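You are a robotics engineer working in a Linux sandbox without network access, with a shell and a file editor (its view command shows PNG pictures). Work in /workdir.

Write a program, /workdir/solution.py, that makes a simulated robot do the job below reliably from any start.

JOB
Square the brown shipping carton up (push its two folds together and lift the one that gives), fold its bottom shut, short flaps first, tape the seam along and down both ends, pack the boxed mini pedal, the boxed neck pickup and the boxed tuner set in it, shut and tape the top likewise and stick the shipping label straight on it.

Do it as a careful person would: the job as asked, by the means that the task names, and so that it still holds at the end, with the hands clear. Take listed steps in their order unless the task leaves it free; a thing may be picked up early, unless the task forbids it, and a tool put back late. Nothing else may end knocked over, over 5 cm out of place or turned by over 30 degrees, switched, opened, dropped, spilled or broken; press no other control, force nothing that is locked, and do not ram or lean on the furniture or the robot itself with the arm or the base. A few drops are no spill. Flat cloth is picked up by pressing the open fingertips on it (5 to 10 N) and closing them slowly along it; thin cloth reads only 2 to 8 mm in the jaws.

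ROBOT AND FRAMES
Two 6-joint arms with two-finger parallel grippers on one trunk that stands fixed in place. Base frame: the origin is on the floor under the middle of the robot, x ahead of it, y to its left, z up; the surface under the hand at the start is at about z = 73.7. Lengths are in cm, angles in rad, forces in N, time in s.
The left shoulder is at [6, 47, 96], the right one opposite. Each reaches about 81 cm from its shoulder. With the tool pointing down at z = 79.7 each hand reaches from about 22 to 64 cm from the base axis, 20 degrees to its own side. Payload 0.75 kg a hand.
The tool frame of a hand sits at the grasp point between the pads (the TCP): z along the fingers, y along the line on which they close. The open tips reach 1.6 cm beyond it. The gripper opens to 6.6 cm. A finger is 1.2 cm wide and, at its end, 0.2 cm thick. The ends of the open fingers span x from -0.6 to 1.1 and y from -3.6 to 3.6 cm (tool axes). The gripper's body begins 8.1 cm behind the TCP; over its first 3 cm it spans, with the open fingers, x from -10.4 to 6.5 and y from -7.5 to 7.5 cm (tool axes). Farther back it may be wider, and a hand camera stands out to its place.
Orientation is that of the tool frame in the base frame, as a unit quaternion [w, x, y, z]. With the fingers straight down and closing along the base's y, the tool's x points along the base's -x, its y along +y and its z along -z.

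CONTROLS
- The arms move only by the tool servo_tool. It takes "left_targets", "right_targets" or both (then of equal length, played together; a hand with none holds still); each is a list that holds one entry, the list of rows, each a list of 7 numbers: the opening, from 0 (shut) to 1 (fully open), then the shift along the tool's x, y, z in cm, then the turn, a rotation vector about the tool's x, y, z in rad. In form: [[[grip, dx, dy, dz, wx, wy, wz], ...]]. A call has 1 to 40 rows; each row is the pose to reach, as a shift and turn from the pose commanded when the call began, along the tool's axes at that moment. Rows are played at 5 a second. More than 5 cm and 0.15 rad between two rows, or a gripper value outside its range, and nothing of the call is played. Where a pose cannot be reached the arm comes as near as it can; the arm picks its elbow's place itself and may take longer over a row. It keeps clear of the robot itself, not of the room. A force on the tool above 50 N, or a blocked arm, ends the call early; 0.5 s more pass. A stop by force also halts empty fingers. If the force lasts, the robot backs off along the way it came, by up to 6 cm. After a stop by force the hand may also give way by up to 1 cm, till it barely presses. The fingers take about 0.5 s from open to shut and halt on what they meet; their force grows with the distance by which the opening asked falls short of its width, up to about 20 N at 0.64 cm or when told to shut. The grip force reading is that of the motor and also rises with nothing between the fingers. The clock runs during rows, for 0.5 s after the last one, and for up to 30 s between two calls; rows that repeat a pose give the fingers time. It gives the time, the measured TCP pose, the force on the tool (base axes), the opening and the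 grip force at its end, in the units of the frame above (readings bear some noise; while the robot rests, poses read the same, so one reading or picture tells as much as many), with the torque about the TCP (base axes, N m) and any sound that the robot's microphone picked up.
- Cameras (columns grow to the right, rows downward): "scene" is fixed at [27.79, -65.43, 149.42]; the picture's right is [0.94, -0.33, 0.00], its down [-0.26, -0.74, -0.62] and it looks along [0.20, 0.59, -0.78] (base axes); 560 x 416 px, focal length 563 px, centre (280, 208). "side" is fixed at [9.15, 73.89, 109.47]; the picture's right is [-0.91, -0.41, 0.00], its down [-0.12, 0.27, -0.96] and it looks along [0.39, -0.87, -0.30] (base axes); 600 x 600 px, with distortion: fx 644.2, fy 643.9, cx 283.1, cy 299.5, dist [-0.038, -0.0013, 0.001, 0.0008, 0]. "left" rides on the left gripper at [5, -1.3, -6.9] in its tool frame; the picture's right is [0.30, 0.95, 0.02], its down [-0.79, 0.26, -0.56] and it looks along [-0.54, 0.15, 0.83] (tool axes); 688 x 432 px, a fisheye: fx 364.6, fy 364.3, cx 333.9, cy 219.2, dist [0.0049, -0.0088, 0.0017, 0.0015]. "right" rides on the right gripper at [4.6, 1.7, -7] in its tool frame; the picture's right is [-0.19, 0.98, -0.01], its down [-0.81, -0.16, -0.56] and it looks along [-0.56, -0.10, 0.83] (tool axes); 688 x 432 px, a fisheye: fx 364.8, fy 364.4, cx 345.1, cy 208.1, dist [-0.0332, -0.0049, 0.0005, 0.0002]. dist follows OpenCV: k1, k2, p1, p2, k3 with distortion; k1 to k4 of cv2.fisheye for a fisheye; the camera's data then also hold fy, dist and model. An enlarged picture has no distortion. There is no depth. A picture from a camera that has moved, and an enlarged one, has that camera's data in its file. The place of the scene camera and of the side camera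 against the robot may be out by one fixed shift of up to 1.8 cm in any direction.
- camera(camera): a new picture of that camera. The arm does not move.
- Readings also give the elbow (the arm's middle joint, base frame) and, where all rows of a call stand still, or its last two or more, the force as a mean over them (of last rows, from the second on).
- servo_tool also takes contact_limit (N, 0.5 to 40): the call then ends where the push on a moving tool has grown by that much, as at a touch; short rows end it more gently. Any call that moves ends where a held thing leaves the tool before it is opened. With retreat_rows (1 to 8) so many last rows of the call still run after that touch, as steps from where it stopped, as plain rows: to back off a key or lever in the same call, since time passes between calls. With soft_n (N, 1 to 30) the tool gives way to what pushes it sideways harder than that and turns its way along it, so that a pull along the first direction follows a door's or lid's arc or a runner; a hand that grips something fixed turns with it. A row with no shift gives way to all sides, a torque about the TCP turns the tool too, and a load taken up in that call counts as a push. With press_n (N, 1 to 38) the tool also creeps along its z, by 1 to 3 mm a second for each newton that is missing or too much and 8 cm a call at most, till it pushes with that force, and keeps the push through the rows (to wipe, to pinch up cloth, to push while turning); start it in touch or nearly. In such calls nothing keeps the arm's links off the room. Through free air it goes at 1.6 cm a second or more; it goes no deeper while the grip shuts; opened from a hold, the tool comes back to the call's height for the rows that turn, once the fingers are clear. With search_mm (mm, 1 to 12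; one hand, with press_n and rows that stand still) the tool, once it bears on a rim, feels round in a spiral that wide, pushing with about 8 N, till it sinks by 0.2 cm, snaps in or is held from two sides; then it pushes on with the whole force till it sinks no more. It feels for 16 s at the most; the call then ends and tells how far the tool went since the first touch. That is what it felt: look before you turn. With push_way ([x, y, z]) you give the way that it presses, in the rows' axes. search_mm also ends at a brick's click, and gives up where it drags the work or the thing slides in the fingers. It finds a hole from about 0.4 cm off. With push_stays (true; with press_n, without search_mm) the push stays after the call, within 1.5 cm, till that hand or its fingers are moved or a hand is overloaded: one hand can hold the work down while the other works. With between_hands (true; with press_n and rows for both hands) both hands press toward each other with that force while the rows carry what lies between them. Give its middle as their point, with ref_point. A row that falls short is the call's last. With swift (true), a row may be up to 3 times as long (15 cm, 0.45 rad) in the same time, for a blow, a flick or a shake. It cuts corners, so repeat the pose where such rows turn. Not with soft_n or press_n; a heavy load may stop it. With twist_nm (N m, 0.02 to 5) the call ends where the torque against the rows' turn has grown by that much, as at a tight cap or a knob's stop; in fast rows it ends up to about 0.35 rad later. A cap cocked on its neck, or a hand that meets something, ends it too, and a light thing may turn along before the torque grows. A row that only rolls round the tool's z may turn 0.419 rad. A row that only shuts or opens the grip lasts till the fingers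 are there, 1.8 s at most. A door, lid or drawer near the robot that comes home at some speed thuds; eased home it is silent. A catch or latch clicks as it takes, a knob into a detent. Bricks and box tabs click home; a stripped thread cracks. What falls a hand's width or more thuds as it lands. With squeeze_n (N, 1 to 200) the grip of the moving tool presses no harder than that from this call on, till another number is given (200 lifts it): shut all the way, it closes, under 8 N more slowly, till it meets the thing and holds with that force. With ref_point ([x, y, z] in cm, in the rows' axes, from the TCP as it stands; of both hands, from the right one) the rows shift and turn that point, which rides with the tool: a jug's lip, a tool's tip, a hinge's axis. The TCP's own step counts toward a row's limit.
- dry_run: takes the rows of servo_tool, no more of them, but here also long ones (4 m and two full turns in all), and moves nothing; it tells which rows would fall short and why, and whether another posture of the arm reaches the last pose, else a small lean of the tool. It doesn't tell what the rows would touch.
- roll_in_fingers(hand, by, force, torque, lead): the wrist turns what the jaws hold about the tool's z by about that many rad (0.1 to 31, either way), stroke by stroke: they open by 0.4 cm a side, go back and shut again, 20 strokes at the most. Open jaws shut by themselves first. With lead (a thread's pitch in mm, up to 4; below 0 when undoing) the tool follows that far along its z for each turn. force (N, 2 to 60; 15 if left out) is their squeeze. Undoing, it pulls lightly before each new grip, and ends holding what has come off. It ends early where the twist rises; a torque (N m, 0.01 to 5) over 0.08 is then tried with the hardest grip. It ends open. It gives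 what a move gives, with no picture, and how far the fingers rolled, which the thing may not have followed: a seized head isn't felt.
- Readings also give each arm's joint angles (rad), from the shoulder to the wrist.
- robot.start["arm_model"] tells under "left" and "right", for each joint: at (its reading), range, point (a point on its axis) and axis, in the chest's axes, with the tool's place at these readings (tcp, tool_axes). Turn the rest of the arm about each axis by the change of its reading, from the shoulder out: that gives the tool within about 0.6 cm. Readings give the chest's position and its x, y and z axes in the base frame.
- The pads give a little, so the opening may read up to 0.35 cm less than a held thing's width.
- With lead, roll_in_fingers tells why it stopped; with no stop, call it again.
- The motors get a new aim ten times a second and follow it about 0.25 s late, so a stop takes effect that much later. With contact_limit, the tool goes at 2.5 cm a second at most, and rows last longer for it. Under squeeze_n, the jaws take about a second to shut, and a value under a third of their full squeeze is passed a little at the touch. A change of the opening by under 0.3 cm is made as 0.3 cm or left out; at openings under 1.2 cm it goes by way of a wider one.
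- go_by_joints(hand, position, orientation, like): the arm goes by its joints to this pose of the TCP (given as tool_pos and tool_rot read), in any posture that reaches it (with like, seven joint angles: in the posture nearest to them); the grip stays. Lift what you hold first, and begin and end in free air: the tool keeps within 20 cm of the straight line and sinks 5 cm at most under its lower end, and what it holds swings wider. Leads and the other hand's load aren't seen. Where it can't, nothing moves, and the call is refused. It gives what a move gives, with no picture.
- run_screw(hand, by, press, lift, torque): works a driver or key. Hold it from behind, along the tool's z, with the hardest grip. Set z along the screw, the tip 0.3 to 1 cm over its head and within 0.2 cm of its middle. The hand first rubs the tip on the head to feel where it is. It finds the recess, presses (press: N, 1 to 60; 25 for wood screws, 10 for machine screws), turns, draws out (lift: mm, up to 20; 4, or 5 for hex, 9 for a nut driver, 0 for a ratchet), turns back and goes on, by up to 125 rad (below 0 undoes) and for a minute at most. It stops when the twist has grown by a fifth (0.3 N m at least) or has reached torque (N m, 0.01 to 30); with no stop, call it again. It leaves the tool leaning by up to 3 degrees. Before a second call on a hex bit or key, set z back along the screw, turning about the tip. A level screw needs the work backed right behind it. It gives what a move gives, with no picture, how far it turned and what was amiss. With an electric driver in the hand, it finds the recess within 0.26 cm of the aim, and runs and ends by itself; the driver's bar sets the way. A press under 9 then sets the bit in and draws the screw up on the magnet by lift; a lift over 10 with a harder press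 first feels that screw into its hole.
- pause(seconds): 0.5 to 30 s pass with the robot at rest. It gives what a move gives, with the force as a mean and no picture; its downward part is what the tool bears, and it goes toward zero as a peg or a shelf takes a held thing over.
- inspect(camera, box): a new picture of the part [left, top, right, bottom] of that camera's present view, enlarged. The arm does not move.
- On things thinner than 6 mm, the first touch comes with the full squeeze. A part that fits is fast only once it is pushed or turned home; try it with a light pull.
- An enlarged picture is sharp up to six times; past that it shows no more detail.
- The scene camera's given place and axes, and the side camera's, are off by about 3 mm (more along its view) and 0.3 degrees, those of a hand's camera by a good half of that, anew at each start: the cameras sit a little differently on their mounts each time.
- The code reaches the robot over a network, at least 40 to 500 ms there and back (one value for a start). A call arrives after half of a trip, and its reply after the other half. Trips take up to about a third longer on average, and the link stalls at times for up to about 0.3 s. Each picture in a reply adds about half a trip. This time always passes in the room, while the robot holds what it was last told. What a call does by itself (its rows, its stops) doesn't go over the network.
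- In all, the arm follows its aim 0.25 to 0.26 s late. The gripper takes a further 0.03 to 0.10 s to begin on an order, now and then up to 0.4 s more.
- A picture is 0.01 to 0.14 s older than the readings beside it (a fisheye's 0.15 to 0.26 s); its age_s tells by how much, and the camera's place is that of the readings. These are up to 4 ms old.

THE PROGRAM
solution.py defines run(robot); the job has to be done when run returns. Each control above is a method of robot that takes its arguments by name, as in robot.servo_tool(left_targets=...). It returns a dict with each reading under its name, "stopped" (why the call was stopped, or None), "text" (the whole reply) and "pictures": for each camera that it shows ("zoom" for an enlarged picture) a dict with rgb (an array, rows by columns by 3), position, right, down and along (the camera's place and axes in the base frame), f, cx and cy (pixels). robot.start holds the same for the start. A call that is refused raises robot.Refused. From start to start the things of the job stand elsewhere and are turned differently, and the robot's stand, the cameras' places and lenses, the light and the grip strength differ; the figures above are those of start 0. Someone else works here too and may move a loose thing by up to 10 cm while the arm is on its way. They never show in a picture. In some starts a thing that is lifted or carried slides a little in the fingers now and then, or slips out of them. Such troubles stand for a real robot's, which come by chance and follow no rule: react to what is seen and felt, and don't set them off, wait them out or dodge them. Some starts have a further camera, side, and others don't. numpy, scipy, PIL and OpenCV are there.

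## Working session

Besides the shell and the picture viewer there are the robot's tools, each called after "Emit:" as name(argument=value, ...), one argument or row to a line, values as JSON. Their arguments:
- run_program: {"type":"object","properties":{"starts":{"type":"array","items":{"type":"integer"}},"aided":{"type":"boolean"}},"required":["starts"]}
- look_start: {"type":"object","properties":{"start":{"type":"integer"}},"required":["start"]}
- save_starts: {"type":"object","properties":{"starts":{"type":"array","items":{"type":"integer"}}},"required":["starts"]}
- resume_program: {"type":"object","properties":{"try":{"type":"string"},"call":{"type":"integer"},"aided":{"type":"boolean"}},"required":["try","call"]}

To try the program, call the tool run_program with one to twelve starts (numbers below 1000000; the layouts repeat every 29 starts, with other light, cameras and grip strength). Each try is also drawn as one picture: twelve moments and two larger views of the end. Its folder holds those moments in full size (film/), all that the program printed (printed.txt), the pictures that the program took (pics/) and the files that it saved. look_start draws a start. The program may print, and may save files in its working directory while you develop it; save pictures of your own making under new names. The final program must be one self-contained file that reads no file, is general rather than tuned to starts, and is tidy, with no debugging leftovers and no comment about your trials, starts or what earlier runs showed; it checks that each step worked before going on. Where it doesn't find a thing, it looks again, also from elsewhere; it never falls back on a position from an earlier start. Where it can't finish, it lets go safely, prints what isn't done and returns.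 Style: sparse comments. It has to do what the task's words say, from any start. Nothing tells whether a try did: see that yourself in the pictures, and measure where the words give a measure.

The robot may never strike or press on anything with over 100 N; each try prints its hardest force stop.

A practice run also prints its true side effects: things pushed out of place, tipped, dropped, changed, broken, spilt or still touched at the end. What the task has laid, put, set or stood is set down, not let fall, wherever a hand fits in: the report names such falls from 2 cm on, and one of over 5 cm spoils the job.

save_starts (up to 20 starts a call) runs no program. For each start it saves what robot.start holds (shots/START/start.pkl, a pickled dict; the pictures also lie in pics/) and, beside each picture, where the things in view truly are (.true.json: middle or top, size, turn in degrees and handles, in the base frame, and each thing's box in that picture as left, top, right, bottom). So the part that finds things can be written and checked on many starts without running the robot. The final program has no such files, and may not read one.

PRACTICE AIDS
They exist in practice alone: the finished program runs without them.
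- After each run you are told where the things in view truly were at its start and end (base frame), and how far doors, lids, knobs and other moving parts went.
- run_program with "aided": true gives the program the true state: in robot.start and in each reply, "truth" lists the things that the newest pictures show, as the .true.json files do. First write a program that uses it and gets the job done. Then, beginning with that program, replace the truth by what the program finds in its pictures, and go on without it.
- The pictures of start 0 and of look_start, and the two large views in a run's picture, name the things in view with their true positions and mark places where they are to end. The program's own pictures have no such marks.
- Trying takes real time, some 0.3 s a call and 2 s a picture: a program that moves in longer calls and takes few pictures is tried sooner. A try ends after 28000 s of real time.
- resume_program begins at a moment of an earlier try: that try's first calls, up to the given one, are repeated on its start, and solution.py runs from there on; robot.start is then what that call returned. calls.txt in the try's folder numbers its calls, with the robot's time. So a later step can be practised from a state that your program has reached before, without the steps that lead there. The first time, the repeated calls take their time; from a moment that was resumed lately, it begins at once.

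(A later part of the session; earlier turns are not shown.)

```bash
cd /workdir && cat src/e_bench.py src/d_see.py
```

```text
# ---------------------------------------------------------------- the bench

def outline(x0, x1, y0, y1, step=1.0):
    return np.concatenate([np.linspace(a, b, int(norm(b - a) / step) + 2) for a, b in ring(rectangle(x0, x1, y0, y1))])


GUN_OUTLINE = np.concatenate([outline(-15.4, -2, -3, -0.5), outline(-2, 9, -5, 6.3), outline(9, 15.4, -6.3, 0)])
FEEDER_OUTLINE = outline(-5, 8.5, -6, 6)
HAND = np.concatenate([outline(x0, x1, -y, y, 2.5) + z * UP for x0, x1, y, z in (
    (-0.6, 1.1, 3.6, 1.6), (-1.8, 2, 4.6, -1.6), (-3, 3, 5.6, -4.9), (4, 6.2, 2.5, -7.4), (4, 6.2, 2.5, -9.4),
    (-2, 2, 7.5, -7.7), (-12.2, 0, 2.3, -9.7), (-12.2, 3, 2.3, -14), (-3, 3, 3, -20))])


def gaps_to(frame, size, points):
    """The distances, seen from above, between a box and some points."""
    return norm(np.maximum(np.abs(frame.local(points)[..., :2]) - size[:2] / 2, 0))


def hand_room(goal, blocks):
    """The least distance between the hand and some blocks, each a frame on the bench and a size."""
    points = goal.frame.world(HAND)
    return min((np.abs(frame.local(points)) - size * (0.5, 0.5, 1)).max(1).min() for frame, size in blocks)


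class Bench:
    """Finds the things by looking, and leads the hands over them."""

    SURVEY = [((28, 16, 110), 0, 0), ((40, 16, 106), -1.3, 0), ((46, 30, 104), -1.7, -0.05), ((38, 34, 94), -1.5, 0.7),
              ((30, 34, 108), -0.8, 0.15), ((26, 46, 108), 0, 0.1), ((36, 26, 104), 0.9, -0.1), ((42, 15, 100), 0, -0.1)]

    def __init__(self, robot):
        self.body = Body(robot)
        self.left, self.right = self.arms = self.body.arms
        self.move, self.look = self.body.move, self.body.look
        self.table = 74.0
        self.boxes, self.sizes, self.lookouts = {}, {}, {}
        self.carton, self.posture, self.skew, self.flaps = None, None, 0.0, OPEN
        self.gun = self.label = self.edge = self.clutter = None

    @property
    def rim(self):
        return self.posture.rim

    def spot(self, xy, yaw=0.0, height=0.0):
        return Frame(vec(*xy[:2], self.table + height), Rz(yaw))

    def between(self, a, b, u):
        return self.spot(a.p + u * (b.p - a.p), a.yaw + u * wrap(b.yaw - a.yaw))

    def both(self, goal):
        return {arm: goal(arm.side) for arm in self.arms}

    def follow(self, steps, speed, **options):
        return self.move({arm: [step[arm] for step in steps] for arm in steps[0]}, speed, **options)

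    def safe_height(self, arm, tool):
        """How high the tool has to be for the hand and its load to clear what stands under them."""
        points = tool.world(np.r_[HAND, arm.load])
        ground = np.full(len(points), FEEDER[2] + 2)
        if self.posture:
            corners = self.posture.shape(level(np.zeros(4)), self.skew, self.flaps).lines[:, 0]
            low, high, local = corners.min(0) - 2.5, corners.max(0) + 2.5, self.carton.local(points)
            ground[((local > low) & (local < high))[:, :2].all(1)] = high[2]
        return tool.p[2] + (self.table + ground - points[:, 2]).max()

    def travel(self, goals, hold=0):
        """Takes each arm up as far as needed, across and down to its goal."""
        for _ in range(2):
            heights = {arm: max(self.safe_height(arm, Frame(*arm.pose(arm.between(arm.aim, goal, u, True))))
                                for u in np.linspace(0, 1, 13)) for arm, goal in goals.items()}
            low = {arm: arm.aim.above(heights[arm]) for arm in goals if arm.aim.p[2] < heights[arm] - 0.3}
            routes = {arm: [goal.above(heights[arm]), goal] for arm, goal in goals.items()}
            if (not low or self.move(low)) and self.move(routes, 20.0, swing=True, hold=hold):
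                return
        raise Failed("an arm was held up on its way")

    def glance(self, goals):
        self.travel({arm: goal.above(self.safe_height(arm, goal.frame)) for arm, goal in goals.items()}, hold=2)
        return [self.look(arm) for arm in goals]

    def look_round(self, arms, shift=(0, 0, 0)):
        return [view for p, azimuth, tilt in self.SURVEY for view in self.glance(
            {arm: Goal(vec(1, arm.side, 1) * np.add(p, shift), pointing(arm.side * azimuth, tilt), 1.0) for arm in arms})]

    def look_at(self, arm, target, turns, distance):
        """Pictures of a point from the arm's own side, turned aside by each of the angles."""
        tilt = 0.3 + np.clip(0.035 * (norm(target - arm.shoulder) - 56), 0, 0.7)
        return [view for turn in turns
                for view in self.glance({arm: gaze(target, arm.bearing(target) + turn, tilt, distance)})]

    def survey(self):
        """Calibrates the arms and finds everything."""
        for arm in self.arms:
            self.body.jump(arm, arm.solve(arm.aim.p + UP, DOWN))
        views = []
        for shift in ((0, 0, 0), (4, 6, 3), (-3, -3, -4)):
            views += self.look_round(self.arms, shift) + [self.look("scene")]
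            if calibrate(self.body, views, self.table + 2) > 0.3 and self.take_stock(views[-17:-1]):
                return
        raise Failed("not all things of the job were found")

    def take_stock(self, views):
        left, right = own = [[view for view in views if view.arm is arm] for arm in self.arms]
        self.left.white, self.right.white = map(white_point, own)
        boxes = {name: find_box(left, name, self.table, 1) for name in BOXES}
        flat = find(views, FLAT_SHAPE, self.spot((42, -6)), 19, 0.6, 1)
        label = find(left, FEEDER_SHAPE, self.spot((56, 20), 0, FEEDER[2]), 19, 0.9, 1)
        gun = find_gun(right, self.table, 1)
        found = [flat, label, gun, *boxes.values()]
        if min(sighting.support for sighting in found) < 0.17:
            return False
        self.carton, self.label, self.gun = flat.frame, label.frame, gun.frame
        for name, box in boxes.items():
            self.boxes[name], self.sizes[name] = box.frame, box.details
        heights = [0, FEEDER[2] + 0.05, 3.05] + [size[2] / 2 for size in self.sizes.values()]
        self.table = np.median([sighting.frame.p[2] - height for sighting, height in zip(found, heights)])
        self.edge = find(views, EDGE_SHAPE, self.spot((23, 0)), 12, 0.3).frame
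        self.clutter = clutter(left, self.table)
        for frame, size in [(self.spot(self.carton.at(0, -8.5, 0), self.carton.yaw), vec(27, 41))] + [
                (self.boxes[name], self.sizes[name]) for name in BOXES]:
            self.clutter = self.clutter[gaps_to(frame, size, self.clutter) > 1.8]
        return True

    def search(self, what, arm, target, finder):
        """Looks where a thing was last seen, then from farther off, then all round."""
        for look in (lambda: self.look_at(arm, target, (0,), 28), lambda: self.look_at(arm, target, (-0.5, 0.4), 38),
                     lambda: self.look_round([arm])):
            sighting = finder(look())
            if sighting.support > 0.25:
                return sighting
        raise Failed(f"the {what} was not found")

    def confirm(self, what, arm, hover, shape, frame):
        """Goes close to a thing and checks from there that it has not been moved; gives its frame."""
        self.travel({arm: hover}, hold=2)
        sighting = track([self.look(arm)], shape, frame)
        if sighting.support < 0.21:
            raise Failed(f"the {what} is not where it was")
        return sighting.frame

    def track_shut_carton(self, views):
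        shape = carton_shape(self.rim, self.skew, SHUT)
        sighting = best(track(views, shape, self.carton, (0.8, 0.4, 0.2, 0.1)[first:]) for first in (0, 1))
        if sighting.support > 0.1:
            self.carton = self.spot(sighting.frame.p, sighting.frame.yaw)

    def see_box(self, name):
        _, self.boxes[name], self.sizes[name] = self.search(
            name, self.left, self.boxes[name].p, lambda views: find_box(views, name, self.table))

    def see_gun(self):
        self.gun = self.search("tape gun", self.right, self.gun.world(HANDLE),
                               lambda views: find_gun(views, self.table)).frame

    def see_label(self):
        self.label = self.search("label", self.left, self.label.p,
                                 lambda views: find(views, FEEDER_SHAPE, self.label, 12, 0.6)).frame

    def see_flat(self):
        for azimuth, tilt, distance in ((1.2, 0.45, 32), (0.6, 0.3, 40), (1.5, 0.7, 44)):
            views = self.glance(self.both(lambda s: gaze(self.carton.at(0, 10 * s - 8.5, 0), -s * azimuth, tilt, distance)))
            sighting = find(views, FLAT_SHAPE, self.carton, 12, 0.6)
            if sighting.support > 0.15:
                self.carton = self.spot(sighting.frame.p, sighting.frame.yaw)
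                return self.carton
        raise Failed("the flat carton was not found")

    def see_carton(self, *states, arms=None):
        """Tells which state the erected carton is in, each a posture, flap angles and a rough yaw; gives the pictures."""
        views = []
        for stations, reach in ((((0.9, 0.55, 46), (1.35, 0.85, 50)), 12), (((1.6, 0.6, 46), (0.5, 0.3, 40)), 24)):
            target = self.carton.at(0, 0, 8)
            for azimuth, tilt, distance in stations:
                views += self.glance({arm: gaze(target, -arm.side * azimuth, tilt, distance) for arm in arms or self.arms})
            sighting = best(find_carton(views, posture, flaps, self.spot(target, yaw), reach)
                            for posture, flaps, yaw in states)
            if sighting.support > 0.13:
                _, self.carton, (self.posture, self.skew, self.flaps) = sighting
                self.lookouts = {view.arm: (view.arm.aim, self.carton_support(view)) for view in views}
                return views
        raise Failed("the carton was not found")

    def carton_support(self, view):
        return support([view], self.posture.shape(self.carton, self.skew, self.flaps), 0.3)

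    def carton_unmoved(self, arm):
        """Looks again from where the carton was last seen."""
        goal, before = self.lookouts[arm]
        return self.carton_support(*self.glance({arm: goal})) > 0.6 * before

    def see_held(self, what, arm, views, shape, held, play):
        """Where a thing sits in the hand; play is how much it can twist between the pads."""
        sighting = find_held(views, shape, arm.now.frame, held, play)
        if sighting.support < 0.22:
            raise Failed(f"the {what} was not seen in the hand")
        return sighting.frame


# ---------------------------------------------------------------- shapes and how they are found

LONG, SHORT, WALL, FLAP, BOARD = 24.0, 17.0, 10.1, 8.55, 0.36
END, SIDE = LONG / 2 + BOARD, SHORT / 2 + BOARD
BOXES = {"mini pedal": vec(10.8, 5.5, 4.2), "neck pickup": vec(10.0, 5.2, 3.6), "tuner set": vec(11.2, 5.0, 3.8)}
BOX_TINTS = {"mini pedal": "orange", "neck pickup": "blue", "tuner set": "green"}
LABEL, FEEDER = vec(11.4, 7.6, 0), vec(10.6, 12, 7.5)
ROLL, ROLLER, ROLLER_RADIUS, HANDLE = vec(3.6, 0.86), vec(14.0, -5.22, 0), 1.25, vec(-5.3, -1.87, -1.0)


class Shape(namedtuple("Shape", "lines panels")):
    """Edges, each with its two ends, and the parallelograms that can hide them, each with its four corners."""

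    def placed(self, frame):
        return Shape(frame.world(self.lines), frame.world(self.panels))

    def points(self, slide=0.0):
        shares = (np.arange(10) + 0.5 + slide)[:, None, None] / 10
        return (self.lines[:, 0] + shares * (self.lines[:, 1] - self.lines[:, 0])).reshape(-1, 3)

    def hides(self, points, eye):
        corner, a, b = self.panels[:, 0], self.panels[:, 1] - self.panels[:, 0], self.panels[:, 3] - self.panels[:, 0]
        axes = np.linalg.inv(np.stack([a, b, np.cross(a, b)], 1))
        start, end = (eye - corner)[:, None] @ axes, (points + 0.4 * unit(eye - points) - corner[:, None]) @ axes
        share = start[..., 2:] / (start[..., 2:] - end[..., 2:] + 1e-12)
        crossing = np.concatenate([(start + share * (end - start))[..., :2], share], -1)
        return ((crossing > 0) & (crossing < 1)).all(-1).any(0)


def ring(corners):
    return np.stack([corners, np.roll(corners, -1, -2)], -2).reshape(-1, 2, 3)


def bare(lines):
    return Shape(np.array(lines, float), np.zeros((0, 4, 3)))


def panelled(*panels):
    return Shape(ring(np.array(panels, float)), np.array(panels, float))


def rectangle(x0, x1, y0, y1, z=0.0):
    return np.array([(x1, y0, z), (x1, y1, z), (x0, y1, z), (x0, y0, z)], float)


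def circle(x, y, z, radius, sides=14):
    return np.array([vec(x, y, z) + Rz(a) @ X * radius * (1 + 3.3 / sides**2) for a in np.arange(sides) * 2 * PI / sides])


def sides(foot, height):
    return [(a, b, b + height * UP, a + height * UP) for a, b in ring(foot)]


def block(foot, height):
    return panelled(foot, foot + height * UP, *sides(foot, height))


def joined(*shapes):
    return Shape(*map(np.concatenate, zip(*shapes)))


def box_shape(size):
    return block(rectangle(-0.5, 0.5, -0.5, 0.5, -0.5) * size, size[2])


def carton_shape(rim, skew, flaps):
    """Walls up to the rim, and flaps folded in by so many degrees: the far, the left, the near and the right one."""
    foot = rectangle(0.08 - END, END - 0.08, 0.08 - SIDE, SIDE - 0.08)
    foot = foot * (1, np.cos(skew), 0) + np.outer(foot[:, 1], X) * np.sin(skew)
    walls, leaves = [], []
    for (a, b), hinge, angle in zip(ring(foot), (rim - BOARD, rim) * 2, rad(flaps)):
        c, d, along = b + hinge * UP, a + hinge * UP, unit(b - a)
        flap = FLAP * np.cos(angle) * UP + (FLAP + BOARD / 2) * np.sin(angle) * vec(-along[1], along[0], 0)
        walls.append((a, b, c, d))
        leaves.append((d + 0.3 * along, c - 0.3 * along, c - 0.3 * along + flap, d + 0.3 * along + flap))
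    return panelled(*walls, *leaves)


def gun_shape():
    plate = np.c_[[(-4, -3.4), (-4, 2.35), (6.6, 2.35), (14.2, -4.5), (13.6, -5.35)], [-2.95] * 5]
    strip = sides(vec((8.3, 3.45, -2.4), (12.85, -5.5, -2.4)), 4.8)[0]
    rims = [circle(*ROLL, z, radius) for z in (-2.4, 2.4) for radius in (5.42, 3.7)]
    lines = [ring(corners) for corners in rims + [plate, circle(*ROLLER[:2], 2.55, ROLLER_RADIUS, 6)]]
    panels = ([(a, b, c, a + c - b) for a, b, c in (plate[:3], plate[2:])] + [rectangle(-2, 9, -4, 0, -2.95)]
              + sides(circle(*ROLL, -2.4, 5.1), 4.8) + [circle(*ROLL, z, 5, 12)[k::3] for k in range(3) for z in (-2.4, 2.4)])
    return joined(Shape(np.concatenate(lines), np.array(panels)), panelled(strip),
                  block(rectangle(-15.25, -2.4, -2.8, -0.95, -1.8), 3.15))


def drooping_label():
    left, right = (vec(*[(x, y, -0.02 * max(x + 4.5, 0)**2) for x in np.linspace(-5.7, 5.7, 4)]) for y in (3.8, -3.8))
    return bare(ring(np.r_[left, right[::-1]]))


class Posture(namedtuple("Posture", "rim shift turn")):
    """How the erected carton rests on the bench."""

    def shape(self, frame, skew, flaps):
        return carton_shape(self.rim, skew, flaps).placed(frame.then(Frame(vec(*self.shift), rot(self.turn))))


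LYING = Posture(FLAP + WALL, (-FLAP - WALL / 2, 0, SIDE), (2 * PI / 27**0.5,) * 3)
INVERTED = Posture(FLAP + WALL, (0, 0, 0), (0, 0, 0))
ON_END = Posture(WALL + 0.24, (0, 0, END), (0, PI / 2, 0))
UPRIGHT = Posture(WALL + 0.24, (0, 0, 0), (0, 0, 0))
OPEN, HALF_SHUT, FOLDED, SHUT = (0, 0, 0, 0), (90, 0, 90, 0), (90, 49, 90, 49), (90, 90, 90, 90)

GUN_SHAPE = gun_shape()
FLAT_SHAPE = panelled(*[[(13.6, -5.1, 1.3), (13.6, y, z), (-13.6, y, z), (-13.6, -5.1, 1.3)]
                        for y, z in ((-29.15, 1.15), (12.15, 0.55))])
EDGE_SHAPE = bare([[(0, y, 0), (0, y + 20, 0)] for y in range(-50, 50, 20)])
TAPE_SHAPE = bare(ring(rectangle(-END, END, -2.4, 2.4))[1::2])
LABEL_SHAPE = panelled(rectangle(-0.5, 0.5, -0.5, 0.5) * LABEL)
FEEDER_SHAPE = joined(LABEL_SHAPE, block(rectangle(-2.1, 8.5, -6, 6, -0.1), -FEEDER[2]))


def matcher(views, shape, blur):
    """A function that tells how well the shape's points, moved a little, lie on edges in the pictures."""
    points, ahead, terms = shape.points(), shape.points(0.1), []
    stride = np.clip(0.25 * blur // norm(ahead - points), 1, 10)
    used = np.flatnonzero(np.arange(len(points)) // len(shape.lines) % stride == stride // 2)
    for view in views:
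        seen = used[view.shows(points[used]) & ~shape.hides(points[used], view.p)]
        if len(seen):
            along = 10 * stride[seen, None] * (view.project(ahead[seen]) - view.project(points[seen]))
            octave = int(np.clip(np.log2(blur * view.focal[0] / norm(points[seen] - view.p).mean()), 0, 4))
            terms.append((view, seen, octave, np.arctan2(along[:, 1], along[:, 0]) % PI * 12 / PI, norm(along)))
    total = 100 * (60 + sum(term[-1].sum() for term in terms))

    def score(moved):
        gathered = np.zeros(moved.shape[:-2])
        for view, seen, octave, direction, length in terms:
            pixels = view.project(moved[..., seen, :]) / 2**octave
            where = np.broadcast_arrays(pixels[..., 1], pixels[..., 0], direction)
            gathered = gathered + map_coordinates(view.edges(octave), where, float, order=1) @ length
        return gathered / total

    return score


def support(views, shape, blur=0.2):
    return matcher(views, shape, blur)(shape.points())


def evidence(views, shape):
    """The support of a shape, which counts for less if no picture shows most of it."""
    return support(views, shape) * min(1, max(view.shows(shape.points()).mean() for view in views) / 0.6)


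def refine(views, model, start, spread, blurs=(0.8, 0.4, 0.2, 0.1)):
    """Moves the model's values, each of which may be out by about its spread, till its edges fit best."""
    x, spread = np.zeros(len(start)), vec(*spread)
    for blur in blurs:
        score = matcher(views, model(start + x * spread), blur)
        x = blur * minimize(lambda u: 0.003 * blur**2 * u @ u - score(model(start + blur * u * spread).points()),
                            x / blur, method="L-BFGS-B", bounds=[(u - 2.5, u + 2.5) for u in x / blur],
                            options={"eps": 0.03, "maxiter": 12, "maxls": 5, "ftol": 1e-4}).x
    return start + x * spread


def locate(views, model, starts, spread, reach, rate=evidence):
    """Slides the model by its first two values from each start; gives the best fit and its support."""
    def square(steps):
        return level_grid(steps, steps, 0.0).reshape(-1, 3)[:, :2]

    half = reach / np.ceil(reach / 6.5)
    shifts, slides, found = square(np.arange(-half, half + 0.4, 0.8)), np.eye(len(spread))[:2], []
    for start in [s + tile @ slides for tile in square(np.arange(half - reach, reach, 2 * half)) for s in starts]:
        shape = model(start)
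        ways = np.array([model(start + slide).lines[0, 0] - shape.lines[0, 0] for slide in slides])
        scores = matcher(views, shape, 0.9)(shape.points() + (shifts @ ways)[:, None])
        found.append((scores.max(), start + shifts[scores.argmax()] @ slides))
    found.sort(key=lambda entry: -entry[0])
    fits = [refine(views, model, values, spread) for _, values in found[:3] + [(0, starts[len(starts) // 2])]]
    return max(((values, rate(views, model(values))) for values in fits), key=lambda fit: fit[1])


def patches(views, z):
    """Where, at a height, most of the one-colour pictures show that colour."""
    grid = level_grid(np.arange(16, 82, 0.5), np.arange(-70, 62, 0.5), z)
    samples = [view.sample(grid, view.rgb[..., 0]) for view in views]
    votes = sum((image > 150) & shown for image, shown in samples) / (1.0 + sum(shown for _, shown in samples))
    votes = cv2.GaussianBlur(votes, (0, 0), 4) - cv2.GaussianBlur(votes, (0, 0), 12)
    places = []
    while len(places) < 4 and votes.max() > 0.08:
        places.append(grid[np.unravel_index(votes.argmax(), votes.shape)])
        votes[norm(grid - places[-1]) < 8] = 0
    return places


Sighting = namedtuple("Sighting", "support frame details", defaults=(0.0, None, None))


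def best(sightings):
    return max(sightings, key=lambda sighting: sighting.support, default=Sighting())


def level(values):
    return Frame(values[:3], Rz(values[3]))


def find(views, shape, near, reach, turn, slack=0.3, hints=()):
    """A rigid, level shape within a reach and a turn of a frame; slack is how far its height may be out."""
    def model(values):
        return shape.placed(level(values))

    step = 1.1 / norm(shape.lines[..., :2]).mean()
    starts = [np.r_[near.p, near.yaw + angle] for angle in np.arange(-turn, turn + step, step)]
    values, hinted = locate([*views, *hints], model, starts, (1, 1, slack, step), reach)
    values = refine(views, model, values, (1, 1, slack, step), (0.2, 0.1))
    return Sighting(min(evidence(views, model(values)), 1.3 * hinted), level(values))


def track(views, shape, frame, blurs=(0.4, 0.2, 0.1)):
    """A rigid, level shape that is still about where it was."""
    frame = level(refine(views, lambda values: shape.placed(level(values)), np.r_[frame.p, frame.yaw],
                         (0.7, 0.7, 0.3, 0.06), blurs))
    return Sighting(support(views, shape.placed(frame)), frame)


def find_tinted(views, shape, tint, z, reach, turn, slack):
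    hints = [view.only(tint) for view in views]
    return best(find(views, shape, Frame(p, np.eye(3)), reach, turn, slack, hints) for p in patches(hints, z))


def find_box(views, name, table, slack=0.3):
    """A box on its broad or on its narrow side; the details are its size as it lies."""
    found = [find_tinted(views, box_shape(size), BOX_TINTS[name], table + size[2] / 2, 3.2, PI / 2, slack)
             ._replace(details=size) for size in (BOXES[name], BOXES[name][[0, 2, 1]])]
    return found[int(found[1].support > 1.3 * found[0].support)]


def find_gun(views, table, slack=0.3):
    return find_tinted(views, GUN_SHAPE, "red", table + 3, 6.4, PI, slack)


def find_held(views, shape, tool, held, play):
    """A thing between the pads, where it can slide and pivot; gives its frame in the tool's axes."""
    def shifted(values):
        return Frame(values[[0, 2, 1]], rot(values[3:])).then(held)

    values, fit = locate(views, lambda values: shape.placed(tool.then(shifted(values))),
                         [vec(0, 0, 0, 0, pitch, 0) for pitch in np.arange(-0.42, 0.43, 0.07)],
                         (1, 1, 8 * play, play, 0.1, play), 2.4, support)
    return Sighting(fit, shifted(values))


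def find_carton(views, posture, flaps, near, reach):
    """The erected carton in one posture; the details are that, its skew and the angles of its flaps."""
    def model(values, lines=slice(None)):
        shape = posture.shape(level(np.insert(values, 2, near.p[2])), values[3], np.r_[values[4:], flaps][:4])
        return shape._replace(lines=shape.lines[lines])

    spread = (1, 1, 0.08, 0.08)
    starts = [vec(*near.p[:2], near.yaw + angle, 0) for angle in np.arange(-1.5, 1.6, 0.1)]
    values = locate(views, model, starts, spread, reach)[0]
    values = np.r_[refine(views, lambda v: model(v, slice(16)), values, spread, (0.4, 0.2)), flaps]
    if min(flaps) < 90:
        for k in (1, 3, 0, 2):
            tried = [np.r_[values[:4 + k], angle, values[5 + k:]] for angle in np.arange(-40, 120, 2.5)]
            values = max(tried, key=lambda v: support(views, model(v, slice(17 + 4 * k, 20 + 4 * k)), 0.3)
                         - abs(v[4 + k] - flaps[k]) / 1000)
        values = refine(views, model, values, spread + (7,) * 4, (0.2, 0.1))
    return Sighting(evidence(views, model(values)), level(np.insert(values, 2, near.p[2])), (posture, values[3], values[4:]))


def tape_leg(view, edge):
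    """How far the tape, which is more orange than the card, reaches down an end wall from the middle of its edge."""
    grid = level_grid(np.arange(-1, -7, -0.1), np.arange(-5, 5.05, 0.1), 0.0)[..., ::-1]
    warmth = np.log(view.sample(edge.world(grid))[0] + 8.0) @ (1, 0, -1)
    across = abs(grid[0, :, 1])
    covered = warmth[:, across < 1.3].mean(1) - warmth[:, across > 3.4].mean(1) > 0.1
    return 1 + 0.1 * np.argmin(np.r_[covered, False])


def clutter(views, table):
    """Points on the left where the pictures do not show bare bench."""
    grid = level_grid(np.arange(16, 66, 0.125), np.arange(6, 60, 0.125), table + 0.2)
    samples = [view.sample(grid, np.log(view.balanced() + 0.03)) for view in views]
    usual = np.median(np.concatenate([image[shown & (grid[..., 0] > 32)] for image, shown in samples]), 0)
    votes = 0
    for image, shown in samples:
        change = cv2.blur(image, (3, 3)) - usual
        light = change.mean(2)
        thin = cv2.morphologyEx(light, cv2.MORPH_BLACKHAT, np.ones((11, 11)))
        odd = (change.std(2) > 0.13) | (light < -0.7) | (thin > 0.25)
        votes = votes + shown * (cv2.dilate(np.uint8(odd), np.ones((5, 5))) - 0.55)
    return grid[::4, ::4][votes[::4, ::4] >= 0]
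```

```bash
cd /workdir && cat src/a_math.py src/b_robot.py
```

```text
"""Erects, tapes, packs, seals and labels a shipping carton. Lengths in cm, angles in rad, forces in N."""
from collections import namedtuple
from copy import copy
from itertools import product

import cv2
import numpy as np
from scipy.ndimage import map_coordinates
from scipy.optimize import least_squares, minimize
from scipy.spatial.transform import Rotation

PI = np.pi
rad = np.radians


def vec(*values):
    return np.array(values, float)


def norm(v):
    return np.linalg.norm(v, axis=-1)


def unit(v):
    return v / (norm(v)[..., None] + 1e-12)


def wrap(angle, period=2 * PI):
    return (angle + period / 2) % period - period / 2


def rot(w):
    return Rotation.from_rotvec(w).as_matrix()


def rotvec(R):
    return Rotation.from_matrix(R).as_rotvec()


def Rx(a):
    c, s = np.cos(a), np.sin(a)
    return np.array([[1, 0, 0], [0, c, -s], [0, s, c]])


def Ry(a):
    c, s = np.cos(a), np.sin(a)
    return np.array([[c, 0, s], [0, 1, 0], [-s, 0, c]])


def Rz(a):
    c, s = np.cos(a), np.sin(a)
    return np.array([[c, -s, 0], [s, c, 0], [0, 0, 1]])


X, Y, UP = np.eye(3)
DOWN = np.diag([-1.0, 1.0, -1.0])
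TIP, PAD = vec(0, 0, 1.6), vec(0.25, 0, 1.6)
NO_PUSH = np.zeros(3)


class Failed(Exception):
    """A step could not be done."""


class Frame(namedtuple("Frame", "p R")):
    def at(self, *local):
        return self.p + self.R @ vec(*local)

    def world(self, points):
        return self.p + points @ self.R.T

    def local(self, points):
        return (points - self.p) @ self.R

    def then(self, other):
        return Frame(self.world(other.p), self.R @ other.R)

    def relative(self, other):
        return Frame(self.local(other.p), self.R.T @ other.R)

    @property
    def yaw(self):
        return np.arctan2(self.R[1, 0], self.R[0, 0])


def pointing(azimuth, tilt, roll=0.0):
    """A tool that points down, raised by tilt toward the azimuth and rolled about its fingers."""
    return Rz(azimuth) @ Ry(-tilt) @ DOWN @ Rz(roll)


# ---------------------------------------------------------------- arms

class Goal(namedtuple("Goal", "p R grip push", defaults=(None,) * 4)):
    """A tool pose, an opening and a force to exert; what is left out stays as it is."""

    @property
    def frame(self):
        return Frame(self.p, self.R)

    def shifted(self, by):
        return self._replace(p=self.p + by)

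    def above(self, height):
        return self._replace(p=vec(*self.p[:2], max(self.p[2], height)), push=NO_PUSH)


def tip_at(p, R, grip=None, push=NO_PUSH, tip=TIP):
    return Goal(p - R @ tip, R, grip, push)


def gaze(target, azimuth, tilt, distance):
    """A goal from which the hand's camera sees the target past the open fingers."""
    R = pointing(azimuth, tilt - 0.35)
    return Goal(target - R @ (vec(4.8, 0, -7) + distance * Ry(-0.35) @ UP), R, 1.0, NO_PUSH)


class Arm:
    """Kinematics of one arm, with its calibration and a model of its soft joints."""

    LOW = vec(-3.054, -1.815, 0.035, -3.054, -1.832, -3.054) + 0.02
    HIGH = vec(3.054, 1.221, 3.106, 3.054, 2.199, 3.054) - 0.02
    UPPER, FORE, HAND = vec(5.955, 0, 30), 30.0, 20.0
    FLANGE = Ry(PI / 2)
    FRICTION = vec(1.7, 11.0, 7.5, 4.0, 4.0, 3.0) * 1e-3
    COMPLIANCE = vec(16.0, 4.2, 3.8, 8.5, 6.0, 80.0) * 1e-5
    SAG = np.array([[0, 0, 0], [49.7, 33.2, -2.5], [0, 29.6, 14.7], [0, 0, 33], [0, 0, 16], [0, 0, 0]]) * 1e-5

    def __init__(self, name):
        self.name = name
        self.side = 1 if name == "left" else -1
        self.shoulder = vec(6, 47 * self.side, 96)
        self.offset, self.shift, self.mount = np.zeros(6), np.zeros(3), np.zeros(6)
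        self.way, self.bias = np.zeros(6), np.zeros(6)
        self.grip, self.push, self.white = 1.0, NO_PUSH, None
        self.unload()

    def unload(self):
        self.weight, self.balance, self.contact, self.load, self.origin = 0.0, np.zeros(3), TIP, np.zeros((0, 3)), None

    def links(self, q):
        """Joint axes, a point on each axis, and the tool pose of the uncalibrated arm."""
        upper = Rz(q[0]) @ Ry(q[1])
        fore = upper @ Ry(q[2] - PI / 2)
        rolled = fore @ Rx(q[3])
        hand = rolled @ Ry(q[4])
        elbow = self.shoulder + upper @ self.UPPER
        wrist = elbow + self.FORE * fore[:, 0]
        axes = np.array([UP, upper[:, 1], upper[:, 1], fore[:, 0], rolled[:, 1], hand[:, 0]])
        points = np.array([self.shoulder, self.shoulder, elbow, wrist, wrist, wrist])
        return axes, points, wrist + self.HAND * hand[:, 0], hand @ Rx(q[5]) @ self.FLANGE

    def pose(self, q):
        p, R = self.links(q)[2:]
        return p + self.shift, R

    def solve(self, p, R, bend=1):
        """Joint angles for a true tool pose; bend is the sign of the wrist's pitch joint."""
        w = p - self.shift - self.HAND * R[:, 2] - self.shoulder
        upper, crank = norm(self.UPPER), np.arctan2(self.UPPER[0], self.UPPER[2])
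        d = min(norm(w), upper + self.FORE - 0.1)
        q1 = np.arctan2(w[1], w[0])
        q2 = np.arctan2(norm(w[:2]), w[2]) - crank - np.arccos((upper**2 + d**2 - self.FORE**2) / (2 * upper * d))
        q3 = PI + crank - np.arccos((upper**2 + self.FORE**2 - d**2) / (2 * upper * self.FORE))
        W = (Rz(q1) @ Ry(q2 + q3 - PI / 2)).T @ R @ self.FLANGE.T
        return vec(q1, q2, q3, np.arctan2(bend * W[1, 0], -bend * W[2, 0]),
                   bend * np.arccos(np.clip(W[0, 0], -1, 1)), np.arctan2(bend * W[0, 1], bend * W[0, 2]))

    def limited(self, q):
        return np.clip(q, self.LOW + self.offset, self.HIGH + self.offset)

    def shortfall(self, p, R, bend=1):
        got_p, got_R = self.pose(self.limited(self.solve(p, R, bend)))
        return norm(got_p - p) + self.HAND * norm(rotvec(got_R.T @ R))

    def ease(self, goal, rise=0.0):
        """How far the joints stay from their ends and from a straight wrist, at a goal and above it."""
        places = goal.p + np.linspace(0, rise, 4)[:, None] * UP
        q = np.array([self.solve(p, goal.R) for p in places])
        slack = (59.5 - norm(places - self.HAND * goal.R[:, 2] - self.shoulder)) / 10
        return min((q - self.LOW).min(), (self.HIGH - q).min(), q[:, 4].min() - 0.1, slack.min())

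    def bearing(self, p):
        return np.arctan2(*(p - self.shoulder)[1::-1])

    def upright(self, p):
        """The most upright tool whose tips reach a point with ease."""
        tools = [pointing(self.bearing(p), tilt) for tilt in np.arange(0, 1.3, 0.02)]
        return next((R for R in tools if norm(p - 21.6 * R[:, 2] - self.shoulder) < 57), tools[-1])

    def read(self, reply):
        mirror = vec(-self.side, 1, 1, -self.side, 1, -self.side)
        self.reading = np.delete(reply[self.name + "_joint angles"], 2) * mirror
        self.force = vec(*reply[self.name + "_contact_force"])
        self.gap = reply[self.name + "_finger_gap"]

    def adopt(self):
        """Takes the place where the arm stands as its aim, as the controller does after a stop."""
        self.sent = self.links(self.reading)[2:]
        self.q = self.reading + self.offset
        self.way, self.push = np.zeros(6), np.zeros(3)

    def command(self, q, push):
        """The pose to send so that the joints, despite sag and friction, come to q and push as asked."""
        self.way = np.clip(self.way + (q - self.q) / 0.002, -1, 1)
        self.q, self.push = q, push
        axes, points, p, R = self.links(q)
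        levers = np.diff([points[1], points[2], points[3], p], axis=0)
        sag = (self.SAG * (axes @ np.cross(levers, UP).T)).sum(1)
        torque = (np.cross(axes, p + R @ self.contact - points) @ push
                  + np.cross(axes, p + R @ self.balance - points) @ UP * self.weight)
        aim = q - self.offset + self.bias + sag + self.FRICTION * self.way + self.COMPLIANCE * torque
        return self.links(np.clip(aim, self.LOW, self.HIGH))[2:]

    @property
    def bend(self):
        return 1 if self.q[4] >= 0 else -1

    @property
    def aim(self):
        return Goal(*self.pose(self.q), self.grip, self.push)

    @property
    def now(self):
        return Goal(*self.pose(self.reading + self.offset))

    @property
    def tip(self):
        return self.now.p + self.now.R @ TIP

    @property
    def lag(self):
        return self.aim.p - self.now.p

    def between(self, a, b, u, swing):
        """Joint angles a fraction u of the way from goal a to goal b."""
        if swing:
            qa, qb = self.solve(a.p, a.R, self.bend), self.solve(b.p, b.R, self.bend)
            R = self.pose(qa + u * (qb - qa))[1]
        else:
            R = a.R @ rot(u * rotvec(a.R.T @ b.R))
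        return self.limited(self.solve(a.p + u * (b.p - a.p), R, self.bend))

    def stride(self, qs):
        """The largest step of a joint path, as a share of what one row may do."""
        poses = [self.pose(q) for q in qs]
        turns = [norm(rotvec(a[1].T @ b[1])) for a, b in zip(poses, poses[1:])]
        return max(max(turns) / 0.125, np.abs(np.diff(qs, axis=0)).max() / 0.2)


class Body:
    """Moves both arms in the calibrated frame and takes pictures."""

    def __init__(self, robot):
        self.robot = robot
        self.left, self.right = self.arms = Arm("left"), Arm("right")
        self.scene_error = np.zeros(6)
        self.heard = ""
        self.note(robot.start)
        for arm in self.arms:
            arm.adopt()

    def note(self, reply):
        for arm in self.arms:
            arm.read(reply)
        self.heard += " ".join(line for line in reply.get("text", "").split("\n") if line.startswith("heard"))
        return not reply.get("stopped") and "out of reach" not in reply.get("text", "")

    def jump(self, arm, q):
        """Goes by the joints, through free air; this also puts the record of the arm's aim right."""
        before = arm.q
        p, R = arm.command(q, np.zeros(3))
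        x, y, z, w = Rotation.from_matrix(R).as_quat()
        like = np.insert((q - arm.offset) * vec(-arm.side, 1, 1, -arm.side, 1, -arm.side), 2, 0)
        try:
            done = self.note(self.robot.go_by_joints(hand=arm.name, position=p.tolist(),
                                                     orientation=vec(w, x, y, z).tolist(), like=like.tolist()))
        except self.robot.Refused:
            arm.q = before
            return False
        arm.sent = p, R
        if not done:
            arm.adopt()
        return done

    def sweep(self, arm, q):
        """Turns the joints evenly to q, which can take the wrist through its straight position."""
        steps = 2 + int(np.abs(q - arm.q).max() / 0.07)
        self.play({arm: [(step, arm.grip, NO_PUSH) for step in np.linspace(arm.q, q, steps)]})
        if np.abs(arm.reading + arm.offset - q).max() > 0.4 and not self.jump(arm, q):
            arm.adopt()
            raise Failed(f"the {arm.name} wrist would not turn")

    def play(self, paths, hold=0, **options):
        """Plays equally long lists of (joint angles, grip, push), one for each moving arm."""
        rows = {arm: [(*arm.sent, arm.grip)] for arm in paths}
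        for steps in zip(*paths.values()):
            ends = {arm: (rows[arm][-1], arm.command(q, push), grip) for arm, (q, grip, push) in zip(paths, steps)}
            parts = 1 + int(max(max(norm(b[0] - a[0]) / 4.9, norm(rotvec(a[1].T @ b[1])) / 0.148)
                                for a, b, _ in ends.values()))
            for arm, (a, b, grip) in ends.items():
                rows[arm] += [(a[0] + u * (b[0] - a[0]), a[1] @ rot(u * rotvec(a[1].T @ b[1])), grip)
                              for u in np.arange(1, parts + 1) / parts]
        rows = {arm: r[1:] + r[-1:] * hold for arm, r in rows.items()}
        for first in range(0, max(map(len, rows.values())), 40):
            targets = {}
            for arm, r in rows.items():
                p0, R0 = arm.sent
                chunk = r[first:first + 40]
                targets[arm.name + "_targets"] = [[np.r_[grip, (p - p0) @ R0, rotvec(R0.T @ R)].tolist()
                                                   for p, R, grip in chunk]]
                arm.sent, arm.grip = chunk[-1][:2], chunk[-1][2]
            reply = self.robot.servo_tool(**targets, **options)
            if not self.note(reply):
                self.recover(rows)
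                if "left the tool" in (reply["stopped"] or ""):
                    for arm in self.arms:
                        arm.unload()
                    raise Failed("a thing slipped out of the fingers")
                return False
        return True

    def recover(self, stopped):
        """A stop makes the controller drop both arms' aims; an arm that was only pressing presses on."""
        pressing = {arm: [(arm.q, arm.grip, arm.push)] for arm in self.arms if arm not in stopped and arm.push.any()}
        for arm in self.arms:
            arm.adopt()
            self.jump(arm, arm.q)
        if pressing:
            self.play(pressing)

    def move(self, routes, speed=15.0, swing=False, hold=0, **options):
        """Leads each arm through its goals in straight lines. With swing, the wrist turns by its joints."""
        routes = {arm: [r] if isinstance(r, Goal) else r for arm, r in routes.items()}
        here = {arm: arm.aim for arm in routes}
        paths = {arm: [] for arm in routes}
        for k in range(max(map(len, routes.values()))):
            there = {arm: Goal(*(old if new is None else new for old, new in zip(here[arm], r[min(k, len(r) - 1)])))
                     for arm, r in routes.items()}
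            n = 1 + int(max(max(norm(there[a].p - here[a].p) * 5 / speed, norm(there[a].push - here[a].push) / 3)
                            for a in routes) - 1e-6)
            for _ in range(3):
                us = np.linspace(0, 1, n + 1)
                qs = {a: [a.between(here[a], there[a], u, swing) for u in us] for a in routes}
                excess = max(a.stride(qs[a]) for a in routes)
                if excess <= 1:
                    break
                n = min(int(n * excess) + 1, 80)
            for a in routes:
                paths[a] += [(q, there[a].grip, here[a].push + u * (there[a].push - here[a].push))
                             for q, u in zip(qs[a][1:], us[1:])]
            here = there
        return self.play(paths, hold, **options)

    def look(self, camera, box=None):
        """A calibrated picture from the scene camera or from an arm's camera."""
        name = getattr(camera, "name", camera)
        reply = self.robot.camera(camera=name) if box is None else self.robot.inspect(camera=name, box=box)
        view = View(reply["pictures"][name if box is None else "zoom"], None if camera == "scene" else camera)
        view.place(self.scene_error)
        return view
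```

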